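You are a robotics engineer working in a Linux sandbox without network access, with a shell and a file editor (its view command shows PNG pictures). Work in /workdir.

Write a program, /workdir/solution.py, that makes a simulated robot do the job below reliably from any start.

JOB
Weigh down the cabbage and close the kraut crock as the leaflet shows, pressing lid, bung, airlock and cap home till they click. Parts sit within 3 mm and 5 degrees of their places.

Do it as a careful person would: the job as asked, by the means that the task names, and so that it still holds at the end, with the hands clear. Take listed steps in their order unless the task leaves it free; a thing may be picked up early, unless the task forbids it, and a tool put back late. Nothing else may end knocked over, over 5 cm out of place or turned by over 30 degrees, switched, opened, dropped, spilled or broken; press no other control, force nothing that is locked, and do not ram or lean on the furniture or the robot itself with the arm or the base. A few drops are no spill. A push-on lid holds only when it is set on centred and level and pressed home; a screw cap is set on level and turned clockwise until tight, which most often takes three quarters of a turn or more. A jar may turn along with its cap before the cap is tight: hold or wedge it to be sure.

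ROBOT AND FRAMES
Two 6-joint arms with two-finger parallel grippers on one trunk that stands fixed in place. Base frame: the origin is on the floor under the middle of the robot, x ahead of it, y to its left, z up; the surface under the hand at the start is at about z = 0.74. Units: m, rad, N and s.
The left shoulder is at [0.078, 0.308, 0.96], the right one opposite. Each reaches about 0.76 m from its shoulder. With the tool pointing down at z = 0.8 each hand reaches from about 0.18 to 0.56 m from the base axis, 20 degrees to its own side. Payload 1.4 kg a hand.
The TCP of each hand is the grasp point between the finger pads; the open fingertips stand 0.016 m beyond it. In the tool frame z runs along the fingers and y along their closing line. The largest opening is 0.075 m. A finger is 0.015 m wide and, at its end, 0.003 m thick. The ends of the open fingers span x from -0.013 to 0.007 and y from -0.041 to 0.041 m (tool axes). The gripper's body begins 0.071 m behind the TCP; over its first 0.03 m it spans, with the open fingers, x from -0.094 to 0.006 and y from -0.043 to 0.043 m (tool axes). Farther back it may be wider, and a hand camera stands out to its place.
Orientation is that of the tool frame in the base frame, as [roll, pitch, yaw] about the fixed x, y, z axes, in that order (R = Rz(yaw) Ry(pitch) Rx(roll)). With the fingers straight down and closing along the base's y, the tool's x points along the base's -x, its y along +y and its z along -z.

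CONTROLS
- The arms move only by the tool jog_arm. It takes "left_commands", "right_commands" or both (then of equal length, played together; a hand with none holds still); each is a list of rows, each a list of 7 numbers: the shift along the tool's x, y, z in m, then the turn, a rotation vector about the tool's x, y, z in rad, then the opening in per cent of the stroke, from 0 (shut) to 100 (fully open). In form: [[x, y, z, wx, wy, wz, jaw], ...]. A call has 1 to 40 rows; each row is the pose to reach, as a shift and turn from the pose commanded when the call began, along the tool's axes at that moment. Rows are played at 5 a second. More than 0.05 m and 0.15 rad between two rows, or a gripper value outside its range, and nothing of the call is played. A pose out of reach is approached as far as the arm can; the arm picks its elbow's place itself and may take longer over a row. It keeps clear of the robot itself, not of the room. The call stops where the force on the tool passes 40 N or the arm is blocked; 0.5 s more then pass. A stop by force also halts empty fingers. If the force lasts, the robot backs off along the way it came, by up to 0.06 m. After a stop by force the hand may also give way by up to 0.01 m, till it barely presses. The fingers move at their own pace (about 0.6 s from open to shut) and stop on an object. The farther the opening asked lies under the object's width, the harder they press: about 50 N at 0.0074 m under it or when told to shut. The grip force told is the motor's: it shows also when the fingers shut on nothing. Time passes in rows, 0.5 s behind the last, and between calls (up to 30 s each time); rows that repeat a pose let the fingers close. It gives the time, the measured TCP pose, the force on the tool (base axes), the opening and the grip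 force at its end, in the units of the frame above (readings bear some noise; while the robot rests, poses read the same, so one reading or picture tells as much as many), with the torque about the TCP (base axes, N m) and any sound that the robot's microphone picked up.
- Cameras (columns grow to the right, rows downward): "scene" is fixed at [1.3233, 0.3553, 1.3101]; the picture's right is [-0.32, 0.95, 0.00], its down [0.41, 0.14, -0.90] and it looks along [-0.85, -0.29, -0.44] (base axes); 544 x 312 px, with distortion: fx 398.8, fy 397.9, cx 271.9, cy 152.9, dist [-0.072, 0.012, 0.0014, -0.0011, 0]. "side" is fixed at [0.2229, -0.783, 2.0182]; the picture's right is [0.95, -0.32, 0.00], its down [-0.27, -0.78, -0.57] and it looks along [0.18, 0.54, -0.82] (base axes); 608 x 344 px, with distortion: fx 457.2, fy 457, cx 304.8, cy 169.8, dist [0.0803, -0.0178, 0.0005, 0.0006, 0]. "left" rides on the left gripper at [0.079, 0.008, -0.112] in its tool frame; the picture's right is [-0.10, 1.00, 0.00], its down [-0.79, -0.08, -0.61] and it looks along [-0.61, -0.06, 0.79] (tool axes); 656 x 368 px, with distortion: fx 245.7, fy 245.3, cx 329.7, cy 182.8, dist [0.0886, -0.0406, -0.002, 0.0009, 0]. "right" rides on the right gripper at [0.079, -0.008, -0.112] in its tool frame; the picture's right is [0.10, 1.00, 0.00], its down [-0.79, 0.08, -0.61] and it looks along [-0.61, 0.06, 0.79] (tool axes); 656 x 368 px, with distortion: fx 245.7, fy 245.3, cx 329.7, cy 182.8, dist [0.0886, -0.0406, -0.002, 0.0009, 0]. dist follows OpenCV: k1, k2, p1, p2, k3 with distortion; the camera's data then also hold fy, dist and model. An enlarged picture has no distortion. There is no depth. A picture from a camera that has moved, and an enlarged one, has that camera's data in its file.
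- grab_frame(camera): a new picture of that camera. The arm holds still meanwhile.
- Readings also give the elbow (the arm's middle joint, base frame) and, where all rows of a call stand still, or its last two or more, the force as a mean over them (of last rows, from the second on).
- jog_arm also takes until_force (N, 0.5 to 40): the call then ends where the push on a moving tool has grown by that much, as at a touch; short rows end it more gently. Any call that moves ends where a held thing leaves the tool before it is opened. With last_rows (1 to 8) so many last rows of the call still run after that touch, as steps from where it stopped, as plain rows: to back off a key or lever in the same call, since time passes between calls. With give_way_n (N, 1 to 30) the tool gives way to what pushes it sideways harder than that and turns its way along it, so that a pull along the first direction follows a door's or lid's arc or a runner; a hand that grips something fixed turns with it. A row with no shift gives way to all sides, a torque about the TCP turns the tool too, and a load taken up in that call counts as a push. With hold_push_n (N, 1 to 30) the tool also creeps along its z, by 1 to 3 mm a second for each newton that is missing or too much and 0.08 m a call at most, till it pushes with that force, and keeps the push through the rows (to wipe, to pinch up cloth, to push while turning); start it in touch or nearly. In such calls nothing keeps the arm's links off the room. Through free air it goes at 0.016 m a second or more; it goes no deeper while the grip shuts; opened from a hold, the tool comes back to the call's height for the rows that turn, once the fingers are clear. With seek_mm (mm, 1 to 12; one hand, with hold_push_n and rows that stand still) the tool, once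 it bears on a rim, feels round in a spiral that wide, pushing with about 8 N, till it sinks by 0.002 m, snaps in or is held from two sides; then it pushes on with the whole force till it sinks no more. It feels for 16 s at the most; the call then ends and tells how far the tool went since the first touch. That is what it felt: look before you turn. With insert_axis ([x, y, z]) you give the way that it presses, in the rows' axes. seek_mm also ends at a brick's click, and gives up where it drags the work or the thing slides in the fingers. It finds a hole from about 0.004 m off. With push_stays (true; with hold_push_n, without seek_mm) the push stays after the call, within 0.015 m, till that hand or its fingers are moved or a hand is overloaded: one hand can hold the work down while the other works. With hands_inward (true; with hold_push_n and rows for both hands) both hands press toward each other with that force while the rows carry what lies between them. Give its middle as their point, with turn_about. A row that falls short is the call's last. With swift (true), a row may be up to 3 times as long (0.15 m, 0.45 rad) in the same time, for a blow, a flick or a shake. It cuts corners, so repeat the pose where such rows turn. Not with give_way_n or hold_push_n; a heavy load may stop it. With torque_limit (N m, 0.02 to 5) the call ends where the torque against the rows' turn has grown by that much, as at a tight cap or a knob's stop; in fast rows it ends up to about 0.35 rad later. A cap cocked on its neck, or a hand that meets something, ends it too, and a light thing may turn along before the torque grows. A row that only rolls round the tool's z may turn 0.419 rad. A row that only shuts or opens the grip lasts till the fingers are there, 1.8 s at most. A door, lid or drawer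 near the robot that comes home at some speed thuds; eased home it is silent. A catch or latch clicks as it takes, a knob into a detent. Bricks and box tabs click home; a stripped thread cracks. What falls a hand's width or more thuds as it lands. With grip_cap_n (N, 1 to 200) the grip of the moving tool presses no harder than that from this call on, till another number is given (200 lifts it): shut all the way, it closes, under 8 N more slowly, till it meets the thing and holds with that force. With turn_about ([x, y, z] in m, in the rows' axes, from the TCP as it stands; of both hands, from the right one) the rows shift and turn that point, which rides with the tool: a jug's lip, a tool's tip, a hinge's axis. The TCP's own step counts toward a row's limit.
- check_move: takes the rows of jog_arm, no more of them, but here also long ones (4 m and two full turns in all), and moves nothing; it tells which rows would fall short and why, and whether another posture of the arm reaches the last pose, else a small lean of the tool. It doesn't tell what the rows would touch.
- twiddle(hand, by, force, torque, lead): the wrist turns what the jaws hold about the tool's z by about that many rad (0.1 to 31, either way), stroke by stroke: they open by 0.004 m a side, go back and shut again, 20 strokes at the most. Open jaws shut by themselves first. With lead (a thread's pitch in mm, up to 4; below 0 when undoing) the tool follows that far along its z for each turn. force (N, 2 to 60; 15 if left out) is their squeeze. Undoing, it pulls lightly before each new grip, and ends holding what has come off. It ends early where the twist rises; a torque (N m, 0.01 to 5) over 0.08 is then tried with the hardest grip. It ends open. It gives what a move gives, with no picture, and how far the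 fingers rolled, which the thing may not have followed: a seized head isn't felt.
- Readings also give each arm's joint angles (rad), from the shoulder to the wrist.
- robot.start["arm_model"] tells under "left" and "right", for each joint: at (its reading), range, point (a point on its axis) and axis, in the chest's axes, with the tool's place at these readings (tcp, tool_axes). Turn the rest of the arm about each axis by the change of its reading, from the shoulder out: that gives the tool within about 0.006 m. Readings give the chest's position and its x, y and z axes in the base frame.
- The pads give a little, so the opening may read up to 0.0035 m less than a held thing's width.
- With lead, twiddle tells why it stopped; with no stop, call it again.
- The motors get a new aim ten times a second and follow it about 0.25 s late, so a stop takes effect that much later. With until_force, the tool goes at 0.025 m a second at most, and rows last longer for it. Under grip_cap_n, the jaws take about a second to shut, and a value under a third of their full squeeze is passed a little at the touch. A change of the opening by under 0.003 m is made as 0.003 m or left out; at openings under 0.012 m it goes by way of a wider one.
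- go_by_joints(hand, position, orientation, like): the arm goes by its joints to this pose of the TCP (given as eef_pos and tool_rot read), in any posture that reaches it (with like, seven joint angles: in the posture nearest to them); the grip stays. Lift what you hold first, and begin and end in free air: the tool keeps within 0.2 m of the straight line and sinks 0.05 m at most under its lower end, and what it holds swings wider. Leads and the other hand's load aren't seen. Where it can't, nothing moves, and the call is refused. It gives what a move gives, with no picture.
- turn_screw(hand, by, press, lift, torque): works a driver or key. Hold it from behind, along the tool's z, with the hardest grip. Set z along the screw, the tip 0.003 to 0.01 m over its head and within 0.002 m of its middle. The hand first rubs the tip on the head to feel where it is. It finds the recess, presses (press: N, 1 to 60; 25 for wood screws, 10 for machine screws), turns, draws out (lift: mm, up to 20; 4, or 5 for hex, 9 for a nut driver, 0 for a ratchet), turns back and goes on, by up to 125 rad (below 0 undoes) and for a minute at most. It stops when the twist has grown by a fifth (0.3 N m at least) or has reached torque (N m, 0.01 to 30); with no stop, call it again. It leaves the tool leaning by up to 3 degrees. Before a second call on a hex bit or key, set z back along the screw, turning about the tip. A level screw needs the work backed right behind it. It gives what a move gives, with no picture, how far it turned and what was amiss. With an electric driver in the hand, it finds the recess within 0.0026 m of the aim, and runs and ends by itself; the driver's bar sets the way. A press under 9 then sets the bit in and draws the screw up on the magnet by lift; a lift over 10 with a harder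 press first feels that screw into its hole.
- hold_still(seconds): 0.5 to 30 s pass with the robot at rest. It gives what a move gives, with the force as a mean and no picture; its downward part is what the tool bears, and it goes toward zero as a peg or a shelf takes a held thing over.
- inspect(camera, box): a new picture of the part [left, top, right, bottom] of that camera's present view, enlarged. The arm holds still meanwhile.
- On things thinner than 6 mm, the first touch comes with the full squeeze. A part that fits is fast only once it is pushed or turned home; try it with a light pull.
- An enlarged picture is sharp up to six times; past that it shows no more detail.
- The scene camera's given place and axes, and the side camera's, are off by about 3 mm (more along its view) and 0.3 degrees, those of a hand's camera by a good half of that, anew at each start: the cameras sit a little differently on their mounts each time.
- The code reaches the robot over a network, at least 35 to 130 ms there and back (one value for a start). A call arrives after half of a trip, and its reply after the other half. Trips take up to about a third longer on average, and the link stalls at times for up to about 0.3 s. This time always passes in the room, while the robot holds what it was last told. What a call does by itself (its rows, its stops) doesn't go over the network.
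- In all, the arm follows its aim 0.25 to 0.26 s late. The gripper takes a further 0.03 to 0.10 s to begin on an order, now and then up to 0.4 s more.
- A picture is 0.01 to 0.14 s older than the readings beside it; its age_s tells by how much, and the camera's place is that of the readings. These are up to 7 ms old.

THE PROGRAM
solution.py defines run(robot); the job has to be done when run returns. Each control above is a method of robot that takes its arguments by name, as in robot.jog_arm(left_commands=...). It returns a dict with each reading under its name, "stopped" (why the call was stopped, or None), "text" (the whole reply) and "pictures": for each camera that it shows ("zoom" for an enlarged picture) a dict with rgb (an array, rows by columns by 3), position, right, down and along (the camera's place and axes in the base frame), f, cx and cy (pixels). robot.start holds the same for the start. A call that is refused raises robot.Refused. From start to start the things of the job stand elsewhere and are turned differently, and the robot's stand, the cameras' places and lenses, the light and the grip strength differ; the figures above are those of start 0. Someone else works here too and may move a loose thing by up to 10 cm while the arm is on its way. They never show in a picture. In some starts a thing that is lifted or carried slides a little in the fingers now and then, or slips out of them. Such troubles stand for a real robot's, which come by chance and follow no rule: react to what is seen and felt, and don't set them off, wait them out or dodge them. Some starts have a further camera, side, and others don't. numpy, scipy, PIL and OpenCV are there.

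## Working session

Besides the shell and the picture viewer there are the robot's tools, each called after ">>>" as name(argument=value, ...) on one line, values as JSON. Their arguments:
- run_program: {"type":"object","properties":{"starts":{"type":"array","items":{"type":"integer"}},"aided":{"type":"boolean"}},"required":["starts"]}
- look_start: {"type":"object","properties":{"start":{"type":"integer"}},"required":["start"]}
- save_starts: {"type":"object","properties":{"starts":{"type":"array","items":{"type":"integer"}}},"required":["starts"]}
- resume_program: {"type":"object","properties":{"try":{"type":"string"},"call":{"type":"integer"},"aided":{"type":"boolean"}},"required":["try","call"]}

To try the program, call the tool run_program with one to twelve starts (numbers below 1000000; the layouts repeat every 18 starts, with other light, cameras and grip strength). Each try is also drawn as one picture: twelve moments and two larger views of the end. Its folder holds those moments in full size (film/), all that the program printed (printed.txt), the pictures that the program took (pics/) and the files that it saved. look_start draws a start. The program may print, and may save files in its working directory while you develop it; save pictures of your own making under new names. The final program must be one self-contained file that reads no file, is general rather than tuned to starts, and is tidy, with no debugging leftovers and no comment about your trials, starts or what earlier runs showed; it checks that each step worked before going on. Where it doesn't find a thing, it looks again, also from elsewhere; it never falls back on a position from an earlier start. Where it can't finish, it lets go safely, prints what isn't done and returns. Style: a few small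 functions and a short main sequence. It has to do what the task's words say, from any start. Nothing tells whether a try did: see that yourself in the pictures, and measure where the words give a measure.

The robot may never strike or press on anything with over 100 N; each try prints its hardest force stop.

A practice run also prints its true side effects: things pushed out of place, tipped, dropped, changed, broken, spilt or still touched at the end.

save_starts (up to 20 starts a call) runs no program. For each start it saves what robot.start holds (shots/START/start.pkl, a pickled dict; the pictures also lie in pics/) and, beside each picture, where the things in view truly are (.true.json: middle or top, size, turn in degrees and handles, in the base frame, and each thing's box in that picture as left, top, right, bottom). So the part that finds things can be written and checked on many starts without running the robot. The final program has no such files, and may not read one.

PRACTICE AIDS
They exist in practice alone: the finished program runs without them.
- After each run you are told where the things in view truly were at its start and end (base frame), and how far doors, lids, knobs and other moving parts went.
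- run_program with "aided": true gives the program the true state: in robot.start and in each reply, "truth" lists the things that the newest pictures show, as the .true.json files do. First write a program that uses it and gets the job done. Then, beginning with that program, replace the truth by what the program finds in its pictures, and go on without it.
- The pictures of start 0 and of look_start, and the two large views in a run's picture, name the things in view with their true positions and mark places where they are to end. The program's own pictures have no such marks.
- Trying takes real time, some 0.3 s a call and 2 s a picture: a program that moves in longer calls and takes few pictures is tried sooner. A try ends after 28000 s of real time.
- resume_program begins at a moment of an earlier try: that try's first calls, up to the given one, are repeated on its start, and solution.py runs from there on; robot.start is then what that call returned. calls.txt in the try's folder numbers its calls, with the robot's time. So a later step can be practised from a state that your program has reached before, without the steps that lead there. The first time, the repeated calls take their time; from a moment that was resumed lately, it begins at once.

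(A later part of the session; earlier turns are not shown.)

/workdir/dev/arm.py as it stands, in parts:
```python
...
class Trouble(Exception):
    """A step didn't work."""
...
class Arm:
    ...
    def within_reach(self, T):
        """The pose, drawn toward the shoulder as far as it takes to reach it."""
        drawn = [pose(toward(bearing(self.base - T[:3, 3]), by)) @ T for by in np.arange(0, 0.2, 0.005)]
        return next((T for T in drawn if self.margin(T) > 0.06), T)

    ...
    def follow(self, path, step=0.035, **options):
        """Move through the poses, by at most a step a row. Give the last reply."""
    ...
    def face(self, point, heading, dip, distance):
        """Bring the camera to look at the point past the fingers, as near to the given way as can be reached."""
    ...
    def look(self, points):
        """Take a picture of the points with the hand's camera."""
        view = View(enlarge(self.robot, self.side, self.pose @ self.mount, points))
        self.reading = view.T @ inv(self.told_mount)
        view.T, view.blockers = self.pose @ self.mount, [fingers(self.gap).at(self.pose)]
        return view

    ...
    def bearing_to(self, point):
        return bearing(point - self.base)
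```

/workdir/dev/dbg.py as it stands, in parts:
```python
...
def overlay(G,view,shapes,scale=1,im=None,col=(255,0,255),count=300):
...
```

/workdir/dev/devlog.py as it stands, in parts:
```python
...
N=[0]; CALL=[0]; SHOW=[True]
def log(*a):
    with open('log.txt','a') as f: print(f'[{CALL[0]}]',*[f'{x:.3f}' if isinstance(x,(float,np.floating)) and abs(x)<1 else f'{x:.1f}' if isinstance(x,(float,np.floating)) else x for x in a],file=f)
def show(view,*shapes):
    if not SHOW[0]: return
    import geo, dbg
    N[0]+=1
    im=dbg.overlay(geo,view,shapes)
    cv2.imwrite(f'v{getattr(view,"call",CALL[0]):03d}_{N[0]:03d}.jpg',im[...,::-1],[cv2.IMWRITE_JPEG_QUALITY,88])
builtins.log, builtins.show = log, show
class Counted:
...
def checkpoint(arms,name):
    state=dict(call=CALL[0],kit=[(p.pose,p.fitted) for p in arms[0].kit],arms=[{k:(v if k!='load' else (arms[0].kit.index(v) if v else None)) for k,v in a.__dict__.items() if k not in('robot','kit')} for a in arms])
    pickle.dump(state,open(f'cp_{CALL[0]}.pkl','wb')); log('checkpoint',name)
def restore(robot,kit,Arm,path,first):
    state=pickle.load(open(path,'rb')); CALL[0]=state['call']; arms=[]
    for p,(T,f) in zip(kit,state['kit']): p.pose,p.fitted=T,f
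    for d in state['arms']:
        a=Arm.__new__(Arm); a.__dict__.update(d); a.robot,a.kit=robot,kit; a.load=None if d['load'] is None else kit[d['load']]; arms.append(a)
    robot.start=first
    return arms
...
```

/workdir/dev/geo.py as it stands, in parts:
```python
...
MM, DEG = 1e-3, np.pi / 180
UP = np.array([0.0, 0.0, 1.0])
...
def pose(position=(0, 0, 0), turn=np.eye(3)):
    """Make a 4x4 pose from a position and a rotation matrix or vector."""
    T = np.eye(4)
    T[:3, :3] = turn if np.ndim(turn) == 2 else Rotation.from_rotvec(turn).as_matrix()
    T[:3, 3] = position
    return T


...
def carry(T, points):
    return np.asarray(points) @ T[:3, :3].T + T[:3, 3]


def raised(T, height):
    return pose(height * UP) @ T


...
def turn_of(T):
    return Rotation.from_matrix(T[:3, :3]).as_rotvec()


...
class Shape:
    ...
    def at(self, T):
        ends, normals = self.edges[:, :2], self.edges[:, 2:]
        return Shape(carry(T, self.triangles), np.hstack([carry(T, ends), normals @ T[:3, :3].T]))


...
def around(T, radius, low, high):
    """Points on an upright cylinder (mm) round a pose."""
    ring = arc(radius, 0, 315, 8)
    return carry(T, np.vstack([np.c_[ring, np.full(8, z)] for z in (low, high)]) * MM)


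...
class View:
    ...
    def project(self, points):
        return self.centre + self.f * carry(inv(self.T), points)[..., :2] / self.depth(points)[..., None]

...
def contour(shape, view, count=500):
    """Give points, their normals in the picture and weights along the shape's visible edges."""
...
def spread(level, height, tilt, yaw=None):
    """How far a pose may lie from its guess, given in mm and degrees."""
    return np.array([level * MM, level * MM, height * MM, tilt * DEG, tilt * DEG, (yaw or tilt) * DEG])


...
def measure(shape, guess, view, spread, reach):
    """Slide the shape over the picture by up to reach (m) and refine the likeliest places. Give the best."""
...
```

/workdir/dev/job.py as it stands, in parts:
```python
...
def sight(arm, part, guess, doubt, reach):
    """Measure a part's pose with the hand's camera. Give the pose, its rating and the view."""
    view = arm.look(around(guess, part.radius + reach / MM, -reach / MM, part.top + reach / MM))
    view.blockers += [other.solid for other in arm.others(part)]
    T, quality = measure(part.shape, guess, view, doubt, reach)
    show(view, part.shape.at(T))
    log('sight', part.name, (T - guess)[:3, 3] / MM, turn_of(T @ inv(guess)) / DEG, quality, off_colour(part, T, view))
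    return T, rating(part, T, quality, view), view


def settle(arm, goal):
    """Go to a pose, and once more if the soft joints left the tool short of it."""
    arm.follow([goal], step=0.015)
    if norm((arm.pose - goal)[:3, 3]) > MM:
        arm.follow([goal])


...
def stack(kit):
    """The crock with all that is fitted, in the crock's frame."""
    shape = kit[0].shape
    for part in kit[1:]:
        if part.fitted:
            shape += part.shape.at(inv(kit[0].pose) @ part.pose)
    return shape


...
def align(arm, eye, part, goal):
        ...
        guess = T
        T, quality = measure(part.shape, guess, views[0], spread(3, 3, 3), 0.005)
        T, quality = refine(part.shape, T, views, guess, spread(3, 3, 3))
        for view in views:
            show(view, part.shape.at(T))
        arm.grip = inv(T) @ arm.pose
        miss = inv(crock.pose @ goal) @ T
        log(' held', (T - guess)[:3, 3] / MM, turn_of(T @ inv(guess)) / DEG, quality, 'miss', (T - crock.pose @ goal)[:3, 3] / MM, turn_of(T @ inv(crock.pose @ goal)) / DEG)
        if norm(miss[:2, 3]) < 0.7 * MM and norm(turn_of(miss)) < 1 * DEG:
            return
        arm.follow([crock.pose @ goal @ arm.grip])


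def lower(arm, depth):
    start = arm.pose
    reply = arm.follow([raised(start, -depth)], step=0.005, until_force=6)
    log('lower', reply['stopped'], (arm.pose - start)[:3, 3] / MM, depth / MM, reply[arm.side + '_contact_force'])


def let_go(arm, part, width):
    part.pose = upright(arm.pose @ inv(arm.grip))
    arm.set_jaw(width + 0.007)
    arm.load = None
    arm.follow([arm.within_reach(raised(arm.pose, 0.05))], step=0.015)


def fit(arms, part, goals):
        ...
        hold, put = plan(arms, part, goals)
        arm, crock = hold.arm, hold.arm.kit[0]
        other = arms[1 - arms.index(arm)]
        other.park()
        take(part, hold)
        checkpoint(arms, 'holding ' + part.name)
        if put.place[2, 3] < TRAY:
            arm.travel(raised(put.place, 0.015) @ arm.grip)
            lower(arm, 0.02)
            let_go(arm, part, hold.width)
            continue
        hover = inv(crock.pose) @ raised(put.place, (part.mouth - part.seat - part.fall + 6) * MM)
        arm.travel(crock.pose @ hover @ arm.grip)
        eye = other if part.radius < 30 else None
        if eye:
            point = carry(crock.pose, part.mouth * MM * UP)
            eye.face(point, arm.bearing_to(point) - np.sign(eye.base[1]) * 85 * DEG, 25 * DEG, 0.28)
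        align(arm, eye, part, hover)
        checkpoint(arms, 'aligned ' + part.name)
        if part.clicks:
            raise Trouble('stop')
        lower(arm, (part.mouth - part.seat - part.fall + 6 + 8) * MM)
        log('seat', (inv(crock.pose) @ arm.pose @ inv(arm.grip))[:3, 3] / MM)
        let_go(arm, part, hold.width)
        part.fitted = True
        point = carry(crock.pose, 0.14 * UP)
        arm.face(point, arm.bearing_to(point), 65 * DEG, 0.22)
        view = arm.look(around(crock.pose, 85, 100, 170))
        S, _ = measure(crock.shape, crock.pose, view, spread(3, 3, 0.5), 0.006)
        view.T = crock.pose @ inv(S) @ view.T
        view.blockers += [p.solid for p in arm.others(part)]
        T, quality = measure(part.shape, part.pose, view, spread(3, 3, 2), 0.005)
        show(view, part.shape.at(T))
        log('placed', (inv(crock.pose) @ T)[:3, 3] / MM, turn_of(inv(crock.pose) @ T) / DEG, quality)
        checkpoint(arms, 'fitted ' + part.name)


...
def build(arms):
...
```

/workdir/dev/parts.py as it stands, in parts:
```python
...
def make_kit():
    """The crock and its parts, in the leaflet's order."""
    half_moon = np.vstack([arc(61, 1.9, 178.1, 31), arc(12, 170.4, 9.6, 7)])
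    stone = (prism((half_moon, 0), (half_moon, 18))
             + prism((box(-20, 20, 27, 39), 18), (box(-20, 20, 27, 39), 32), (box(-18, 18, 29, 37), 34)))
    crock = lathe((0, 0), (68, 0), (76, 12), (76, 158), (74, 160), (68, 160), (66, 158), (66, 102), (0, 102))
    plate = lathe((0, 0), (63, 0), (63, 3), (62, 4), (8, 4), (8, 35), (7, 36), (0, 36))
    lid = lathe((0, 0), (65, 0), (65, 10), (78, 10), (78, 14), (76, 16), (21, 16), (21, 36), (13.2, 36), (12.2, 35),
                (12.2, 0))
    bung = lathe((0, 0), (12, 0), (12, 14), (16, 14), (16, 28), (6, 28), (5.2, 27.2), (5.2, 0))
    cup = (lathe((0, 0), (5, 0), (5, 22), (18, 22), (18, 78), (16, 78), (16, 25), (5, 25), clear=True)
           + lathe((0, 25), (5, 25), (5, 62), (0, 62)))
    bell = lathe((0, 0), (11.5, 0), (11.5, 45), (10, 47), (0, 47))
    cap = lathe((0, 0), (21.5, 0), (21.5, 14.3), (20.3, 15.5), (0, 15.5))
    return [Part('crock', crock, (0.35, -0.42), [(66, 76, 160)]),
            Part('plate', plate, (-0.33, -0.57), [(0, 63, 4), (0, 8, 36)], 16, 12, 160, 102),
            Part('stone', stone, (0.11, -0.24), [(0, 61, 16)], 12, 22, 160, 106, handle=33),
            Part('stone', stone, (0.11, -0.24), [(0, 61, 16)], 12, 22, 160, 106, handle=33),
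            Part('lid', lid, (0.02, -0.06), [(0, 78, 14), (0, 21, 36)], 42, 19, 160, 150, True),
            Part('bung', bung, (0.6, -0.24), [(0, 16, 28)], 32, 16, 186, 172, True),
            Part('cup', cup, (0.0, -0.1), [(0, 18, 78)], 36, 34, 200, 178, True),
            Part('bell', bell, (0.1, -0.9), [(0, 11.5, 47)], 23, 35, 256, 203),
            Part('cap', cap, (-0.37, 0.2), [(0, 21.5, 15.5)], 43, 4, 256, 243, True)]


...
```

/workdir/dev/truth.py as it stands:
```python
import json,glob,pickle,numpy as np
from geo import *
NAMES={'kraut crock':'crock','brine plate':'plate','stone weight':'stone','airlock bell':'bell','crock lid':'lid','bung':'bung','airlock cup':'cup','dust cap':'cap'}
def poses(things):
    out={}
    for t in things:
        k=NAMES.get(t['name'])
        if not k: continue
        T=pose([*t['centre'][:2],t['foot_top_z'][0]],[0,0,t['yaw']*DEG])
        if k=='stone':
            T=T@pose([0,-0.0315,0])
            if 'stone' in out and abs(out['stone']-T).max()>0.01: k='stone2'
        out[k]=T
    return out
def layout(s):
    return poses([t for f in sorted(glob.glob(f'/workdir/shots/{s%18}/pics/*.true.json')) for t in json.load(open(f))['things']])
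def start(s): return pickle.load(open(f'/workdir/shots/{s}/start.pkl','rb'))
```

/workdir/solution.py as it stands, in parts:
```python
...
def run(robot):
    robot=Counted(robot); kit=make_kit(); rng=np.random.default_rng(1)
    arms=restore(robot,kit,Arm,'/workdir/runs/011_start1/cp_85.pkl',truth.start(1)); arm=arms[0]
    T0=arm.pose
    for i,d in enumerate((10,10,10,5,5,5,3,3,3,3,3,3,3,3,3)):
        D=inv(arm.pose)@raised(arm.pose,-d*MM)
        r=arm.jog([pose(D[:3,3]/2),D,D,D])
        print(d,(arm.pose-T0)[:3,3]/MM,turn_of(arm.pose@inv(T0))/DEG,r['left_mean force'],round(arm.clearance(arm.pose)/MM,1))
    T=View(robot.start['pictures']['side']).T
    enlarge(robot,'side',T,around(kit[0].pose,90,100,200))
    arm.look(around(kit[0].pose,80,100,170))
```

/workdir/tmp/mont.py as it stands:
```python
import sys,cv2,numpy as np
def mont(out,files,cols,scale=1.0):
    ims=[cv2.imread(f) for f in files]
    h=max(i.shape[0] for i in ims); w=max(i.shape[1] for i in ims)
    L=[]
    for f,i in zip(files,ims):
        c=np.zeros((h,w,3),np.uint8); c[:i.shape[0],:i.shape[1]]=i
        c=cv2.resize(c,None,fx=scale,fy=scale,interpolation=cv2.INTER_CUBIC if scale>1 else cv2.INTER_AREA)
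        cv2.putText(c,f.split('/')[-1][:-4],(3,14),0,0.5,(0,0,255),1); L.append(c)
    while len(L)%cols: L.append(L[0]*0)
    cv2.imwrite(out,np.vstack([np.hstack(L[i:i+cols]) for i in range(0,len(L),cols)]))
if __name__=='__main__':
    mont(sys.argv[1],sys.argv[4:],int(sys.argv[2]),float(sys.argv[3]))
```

```bash
cd /workdir; ls runs/011_start1/v*.jpg | tr '\n' ' ' | sed 's|runs/011_start1/||g'; cd runs/011_start1; python3 ../../tmp/mont.py ../../tmp/m.png 3 0.85 v069* v071* v073* v085* v090* v092* v125* v144*
```

```text
v007_001.jpg v009_002.jpg v011_003.jpg v013_004.jpg v015_005.jpg v017_006.jpg v019_007.jpg v022_008.jpg v024_009.jpg v026_010.jpg v028_011.jpg v030_012.jpg v032_013.jpg v034_014.jpg v039_015.jpg v043_016.jpg v046_017.jpg v048_018.jpg v054_019.jpg v056_020.jpg v056_021.jpg v058_022.jpg v058_023.jpg v060_024.jpg v060_025.jpg v062_026.jpg v062_027.jpg v064_028.jpg v064_029.jpg v069_030.jpg v071_031.jpg v073_032.jpg v079_033.jpg v081_034.jpg v081_035.jpg v083_036.jpg v083_037.jpg v085_038.jpg v085_039.jpg v090_040.jpg v092_041.jpg v094_042.jpg v099_043.jpg v106_044.jpg v108_045.jpg v114_046.jpg v116_047.jpg v116_048.jpg v118_049.jpg v118_050.jpg v120_051.jpg v120_052.jpg v125_053.jpg v127_054.jpg v129_055.jpg v134_056.jpg v136_057.jpg v136_058.jpg v138_059.jpg v138_060.jpg v140_061.jpg v140_062.jpg v142_063.jpg v142_064.jpg v144_065.jpg v144_066.jpg 
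```

View /workdir/tmp/m.png

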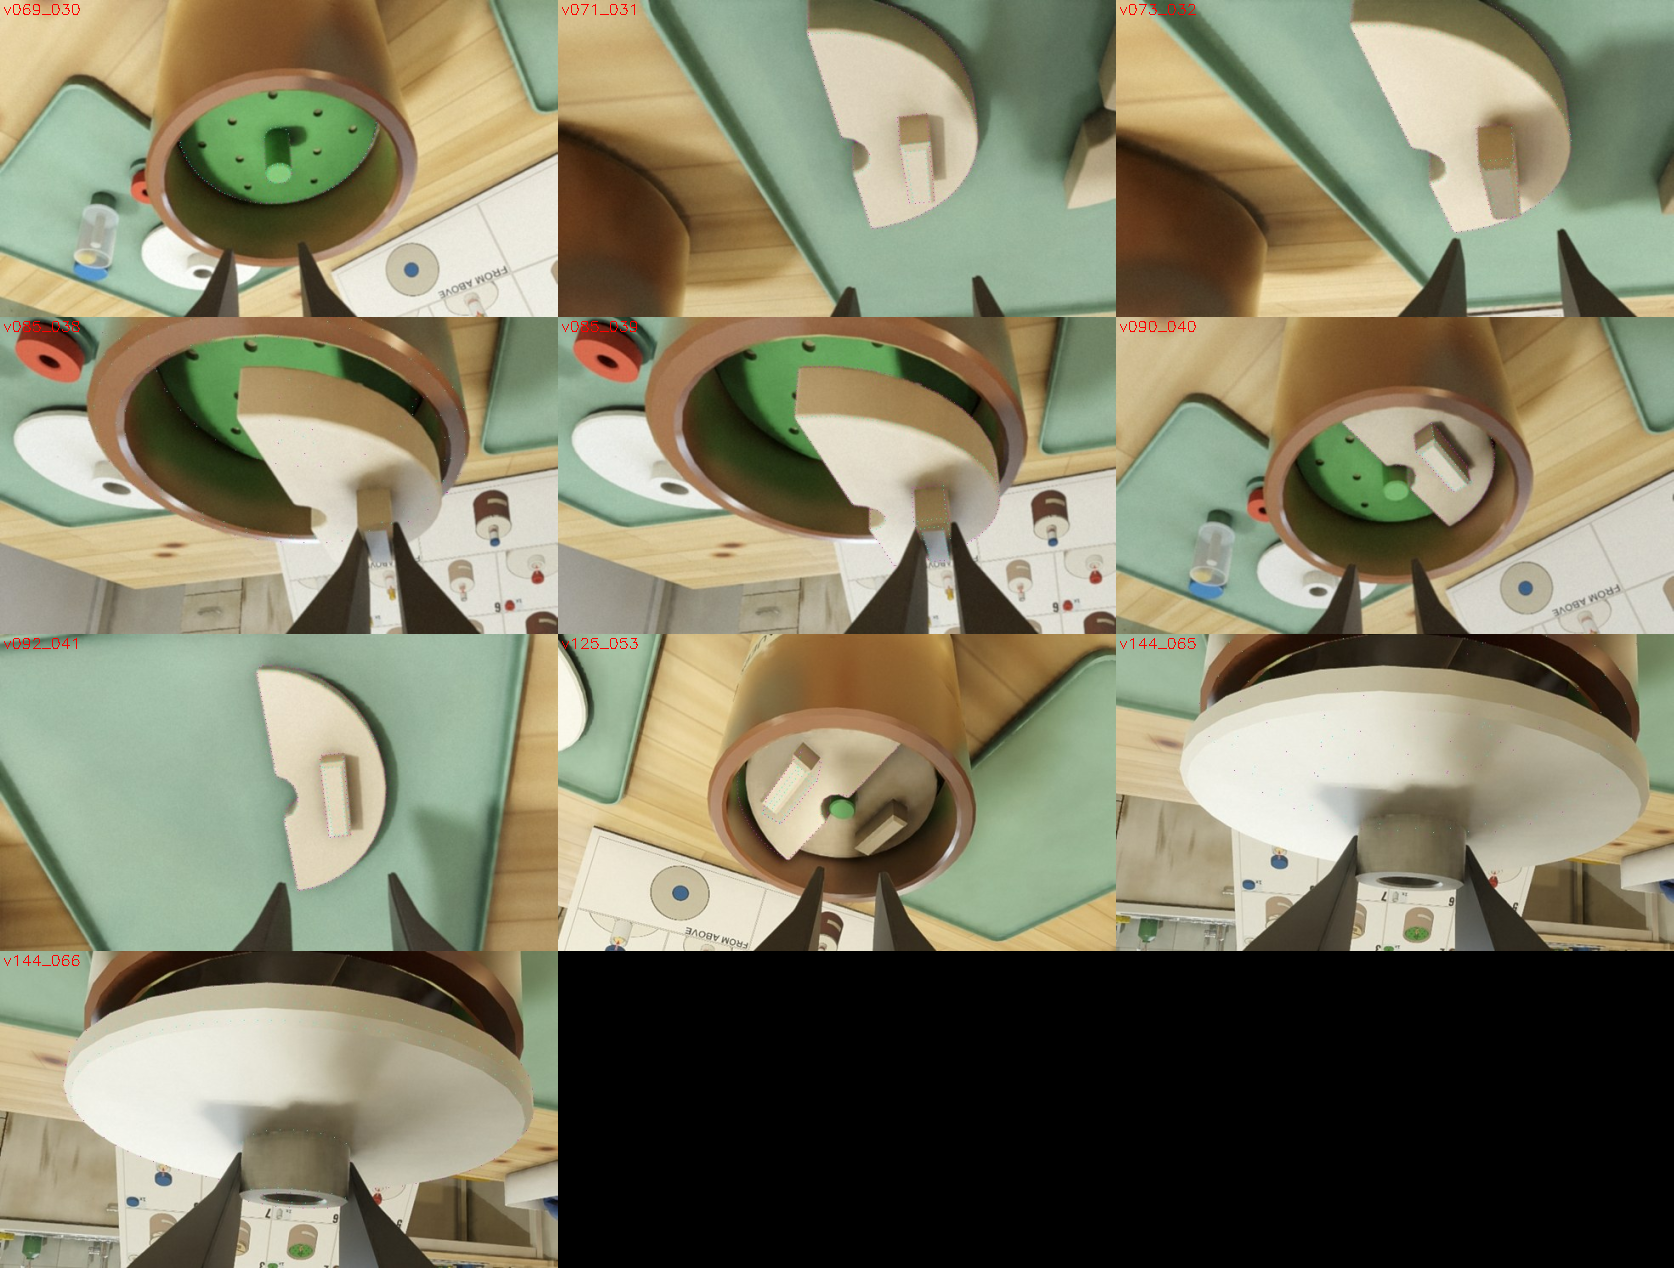

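```bash
cd /workdir; python3 - <<'E'
s=open('/workdir/dev/devlog.py').read()
s=s.replace("""    im=dbg.overlay(geo,view,shapes)
""","""    im=view.rgb.copy()
    for sh in shapes:
        P,D,W=geo.contour(sh,view,260)
        for (u,v),w in zip(view.project(P),W): cv2.circle(im,(int(u*8),int(v*8)),9,(255,0,255) if w>=1 else (0,255,255),-1,cv2.LINE_AA,3)
    with open('views.pkl','ab') as fh: pickle.dump(dict(call=CALL[0],n=N[0],T=view.T,f=view.f,centre=view.centre,jpg=cv2.imencode('.jpg',view.rgb,[cv2.IMWRITE_JPEG_QUALITY,97])[1],info=info),fh)
""").replace("def show(view,*shapes):","def show(view,*shapes,**info):")
open('/workdir/dev/devlog.py','w').write(s)

s=open('/workdir/dev/parts.py').read()
s=s.replace("(66, 102), (0, 102))","(66, 105), (0, 105))").replace("160, 102),","160, 105),").replace("160, 106,","160, 109,")
open('/workdir/dev/parts.py','w').write(s)

s=open('/workdir/dev/job.py').read()
s=s.replace('''def settle(arm, goal):
    """Go to a pose, and once more if the soft joints left the tool short of it."""
    arm.follow([goal], step=0.015)
    if norm((arm.pose - goal)[:3, 3]) > MM:
        arm.follow([goal])
''','''def settle(arm, goal, within=1.2):
    """Go to a pose, and correct by the readings till the soft joints leave the tool within so many mm of it."""
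    arm.follow([goal], step=0.01)
    for _ in range(5):
        miss = (arm.pose - goal)[:3, 3]
        if norm(miss * (1, 1, 0.7)) < within * MM:
            break
        arm.follow([pose(0.3 * miss) @ goal])
    log(' settle', _, (arm.pose - goal)[:3, 3] / MM)
''')
s=s.replace('''    shape = kit[0].shape
    for part in kit[1:]:''','''    shape = kit[0].shape
    for part in kit[4:]:''')
s=s.replace("show(view, part.shape.at(T))\n    log('sight'","show(view, part.shape.at(T), name=part.name, T=T, hand=arm.pose, gap=arm.gap)\n    log('sight'")
s=s.replace("            show(view, part.shape.at(T))\n","            show(view, part.shape.at(T), name=part.name, T=T, hand=arm.pose, gap=arm.gap, crock=crock.pose)\n")
s=s.replace("        if norm(miss[:2, 3]) < 0.7 * MM and norm(turn_of(miss)) < 1 * DEG:\n            return\n        arm.follow([crock.pose @ goal @ arm.grip])","        if _ and norm(miss[:2, 3]) < 1.5 * MM and norm(turn_of(miss)) < 1 * DEG:\n            return\n        settle(arm, crock.pose @ goal @ arm.grip)")
i=s.index("def lower("); j=s.index("def let_go")
s=s[:i]+'''def set_down(arm, place):
    """Lower the held part in stages till it hangs just over the place."""
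    for height in (0.03, 0.012, 0.004):
        if (arm.pose @ inv(arm.grip) - place)[2, 3] > height + 0.005:
            arm.follow([raised(place, height) @ arm.grip], step=0.01)
    settle(arm, raised(place, 0.8 * MM) @ arm.grip, 0.8)


def press(arm, eye, part, place):
    crock = arm.kit[0]
    def state(what, reply):
        T = inv(crock.pose) @ arm.pose @ inv(arm.grip)
        log(what, T[:3, 3] / MM, T[:2, 2] / DEG, reply[arm.side + '_contact_force'], arm.gap / MM, reply['text'].split('1.0]]')[-1].strip())
    settle(arm, raised(place, (part.mouth - part.seat + 2) * MM) @ arm.grip, 0.7)
    down = (-arm.pose[2, :3]).tolist()
    state('seek', arm.jog([pose()] * 30, hold_push_n=28, seek_mm=3, insert_axis=down))
    eye.look(around(place, 45, -10, part.top + 10))
    state('push', arm.jog([pose()] * 10, hold_push_n=30, insert_axis=down))
    eye.look(around(place, 45, -10, part.top + 10))


'''+s[j:]
s=s.replace("            lower(arm, 0.02)\n","            set_down(arm, put.place)\n")
s=s.replace("eye = other if part.radius < 30 else None","eye = other if part.clicks or part.radius < 30 else None")
s=s.replace('''            raise Trouble('stop')
        lower(arm, (part.mouth - part.seat - part.fall + 6 + 8) * MM)
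''','''            press(arm, eye, part, place)
        else:
            set_down(arm, place)
''').replace("        checkpoint(arms, 'aligned ' + part.name)\n","        checkpoint(arms, 'aligned ' + part.name)\n        place = raised(crock.pose @ hover, (part.seat + part.fall - part.mouth - 6) * MM)\n")
s=s.replace('''    arm.follow([arm.within_reach(raised(arm.pose, 0.05))], step=0.015)
''','''    if part.seat < 140 or part.pose[2, 3] < 0.8:
        arm.follow([arm.within_reach(raised(arm.pose, 0.05))], step=0.015)
    else:
        arm.follow([raised(arm.pose, 0.004), raised(arm.pose, 0.01) @ pose((0, 0, -0.06))], step=0.015)
''')
s=s.replace('''        point = carry(crock.pose, 0.14 * UP)
        arm.face(point, arm.bearing_to(point), 65 * DEG, 0.22)
        view = arm.look(around(crock.pose, 85, 100, 170))
''','''        part.pose = place
        point = carry(crock.pose, (part.seat + part.top) * MM * UP)
        arm.face(point, arm.bearing_to(point), (65 if part.seat < 140 else 20) * DEG, 0.22)
        view = arm.look(around(crock.pose, 85, 130, max(170, part.seat + part.top + 10)))
''').replace("        S, _ = measure(crock.shape, crock.pose, view, spread(3, 3, 0.5), 0.006)\n","        part.fitted = False\n        S, _ = measure(stack(arm.kit), crock.pose, view, spread(3, 3, 0.5), 0.006)\n        part.fitted = True\n")
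s=s.replace("        show(view, part.shape.at(T))\n        log('placed'","        show(view, part.shape.at(T), name=part.name, T=T, hand=arm.pose, gap=arm.gap, crock=crock.pose)\n        part.pose = T\n        log('placed'")
s=s.replace("    for part in kit[1:]:\n        goal","    for part in kit[1:]:\n        if part.fitted:\n            continue\n        goal")
open('/workdir/dev/job.py','w').write(s)
E
cat > solution.py <<'E'
import sys; sys.path.insert(0,'/workdir/dev')
from devlog import *
from job import *
import truth, job
def run(robot):
    robot=Counted(robot); kit=make_kit()
    arms=restore(robot,kit,Arm,'/workdir/runs/011_start1/cp_43.pkl',truth.start(1))
    try: build(arms)
    except Trouble as e: print(e)
E
```

```text
(no output)
```

>>> resume_program(try="011_start1", call=43)

```text
start 1: the program ran to its end; ended at 314 s after 128 calls; force stops 0; side effects: none; picture: runs/016_start1/film.png
truly, at the start (base frame, m): kraut crock middle [0.521, -0.032, 0.82], turned -1.0 degrees; brine plate middle [0.632, 0.206, 0.762], turned -88.0 degrees; stone weight middle [0.474, 0.287, 0.761], turned 2.0 degrees; stone weight middle [0.477, 0.177, 0.761], turned 2.0 degrees; airlock bell middle [0.544, -0.333, 0.767], turned -122.0 degrees; crock lid middle [0.67, -0.275, 0.762], turned -90.0 degrees; bung middle [0.54, -0.21, 0.758], turned -90.0 degrees; airlock cup middle [0.53, -0.28, 0.783], turned -90.0 degrees; dust cap middle [0.585, -0.405, 0.752], turned -90.0 degrees; airlock parts tray middle [0.605, -0.305, 0.751], turned -90.0 degrees; crock weights tray middle [0.56, 0.244, 0.747], turned -88.0 degrees
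truly, at the end (base frame, m): kraut crock middle [0.521, -0.032, 0.82], turned -1.0 degrees; brine plate middle [0.521, -0.031, 0.863], turned -125.0 degrees; stone weight middle [0.519, -0.063, 0.866], turned 179.0 degrees; stone weight middle [0.52, 0.001, 0.866], turned -2.0 degrees; airlock bell middle [0.544, -0.333, 0.767], turned -122.0 degrees; crock lid middle [0.521, -0.032, 0.909], turned -61.0 degrees; bung middle [0.54, -0.21, 0.758], turned -90.0 degrees; airlock cup middle [0.53, -0.28, 0.783], turned -90.0 degrees; dust cap middle [0.585, -0.405, 0.752], turned -90.0 degrees; crock weights tray middle [0.56, 0.244, 0.747], turned -88.0 degrees; airlock parts tray middle [0.605, -0.305, 0.751], turned -90.0 degrees
no arm can bring the bung to its place
```

```bash
cd /workdir; grep -v -E "settle|checkpoint|sight (plate|stone)|stack left|stack right" $(ls -d runs/* | tail -1)/log.txt | cut -c1-330
```

```text
[43] plan plate left 45.0 0.016 5.3 [521.4 -32.1 845. ]
[52] grip plate 14.8 37.9 [-0.1   0.1  -0.17]
[56]  held [-0.31  0.14 -0.25] [-0.33 -0.12  0.29] 0.649 miss [-0.64  1.42 -0.39] [-0.06 -0.07  0.99]
[61]  held [-0.28  0.01  0.09] [-0.11  0.11  0.16] 0.644 miss [-0.35  0.66 -1.51] [-0.03  0.08  0.19]
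[65] seat [ -0.    -0.32 105.11]
[69] placed [ -0.2    0.33 105.12] [  0.21  -0.39 -34.79] 0.836
[69] plan stone left 35.0 0.012 4.3 [521.32 -32.61 850.68]
[76] grip stone 11.6 35.9 [0.35 0.08 0.79]
[80]  held [ 0.67 -0.33 -0.  ] [-0.72 -0.72  0.62] 0.565 miss [-2.9  -1.2  -0.24] [-0.59 -0.33  0.39]
[85]  held [-0.3  -0.19 -0.17] [ 0.01 -0.47  0.17] 0.569 miss [ 0.34 -0.64  1.27] [-0.   -0.43 -0.06]
[93] seat [  0.44  -0.12 109.11]
[97] placed [ -1.23   1.23 108.39] [-1.52  0.37 -1.38] 0.779
[97] plan stone left 0.000 0.012 5.8 [301.53   6.44 741.75]
[105] grip stone 11.6 47.0 [ 0.68  0.69 -0.03]
[113] plan stone right 30.0 0.012 3.7 [522.4  -30.49 850.75]
[123] grip stone 11.3 41.3 [ 0.22  0.08 -0.65]
[127]  held [-0.04 -0.08  0.25] [ 0.01  0.02 -0.23] 0.636 miss [-2.34  4.31  0.88] [0.35 0.54 0.02]
[129]  held [0.24 0.   0.14] [ 0.08  0.1  -0.06] 0.639 miss [-0.06  1.98  0.09] [ 0.18  0.01 -0.19]
[131]  held [0.01 0.38 0.08] [-0.03  0.03 -0.08] 0.642 miss [-0.62  0.57 -0.57] [ 0.11  0.04 -0.32]
[137] seat [ -0.61  -0.43 109.72]
[141] placed [ -1.23  -0.82 108.54] [  -0.85    1.85 -179.48] 0.821
[141] plan lid right 45.0 0.042 5.7 [522.32 -34.39 891.69]
[143] sight lid [ 1.11 -4.12  1.92] [-0.4   0.09 -0.76] 0.804 0.016
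[145] sight lid [0.39 0.41 0.38] [-0.4   0.06 -0.62] 0.847 0.016
[149] grip lid 40.6 44.4 [ 0.7   1.54 -0.67]
[151] sight lid [-0.38  1.69  0.08] [-0.46  0.26  0.35] 0.603 0.014
[155]  held [-0.06 -0.03  0.22] [ 0.09 -0.44 -0.16] 0.521 miss [ 1.48 -1.54 -1.95] [-0.67 -0.46 -0.15]
[159]  held [0.02 0.27 0.33] [ 0.07  0.04 -0.11] 0.495 miss [0.25 0.54 0.1 ] [0.09 0.02 0.03]
[164] seek [ -0.01   3.27 149.26] [-3.12 -0.17] [-4.6, -3.2, 8.6] 40.3 
[166] push [  0.49   0.76 139.1 ] [-3.63  0.13] [-17.0, -8.9, 27.9] 40.3 heard: snap
[167] seat [  0.49   0.76 139.1 ]
[171] placed [ -0.55  -0.17 154.07] [-0.02 -0.22 31.06] 0.593
```

```bash
cd /workdir && ls && ls dev tmp runs | head -100 && wc -l dev/*.py && cat solution.py
```

```text
dev
pics
runs
shots
solution.py
start0
tmp
dev:
__pycache__
arm.py
calib.py
dbg.py
devlog.py
find.py
geo.py
job.py
kin.py
parts.py
plan.py
truth.py

runs:
002_start1
003_start1
004_start1
004_start8
005_start2
006_start2
007_start12
008_start1
009_start0
009_start7
010_start20
010_start26
010_start30
010_start32
010_start33
011_start1
012_start1
012_start22
013_start1
014_start1
015_start1
016_start1

tmp:
__pycache__
m.png
m2.png
mont.py
scenes0.png
scenes1.png
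sides.png
t1.py
t2.py
t3.py
t4.py
t5.py
t6.py
t7.py
t8.py
true6.pkl
u1.py
u2.py
u3.py
u4.py
u5.py
util.py
w1.py
  131 dev/arm.py
  123 dev/calib.py
   16 dev/dbg.py
   43 dev/devlog.py
   40 dev/find.py
  284 dev/geo.py
  209 dev/job.py
   44 dev/kin.py
   73 dev/parts.py
   63 dev/plan.py
   17 dev/truth.py
 1043 total
import sys; sys.path.insert(0,'/workdir/dev')
from devlog import *
from job import *
import truth, job
def run(robot):
    robot=Counted(robot); kit=make_kit()
    arms=restore(robot,kit,Arm,'/workdir/runs/011_start1/cp_43.pkl',truth.start(1))
    try: build(arms)
    except Trouble as e: print(e)
```

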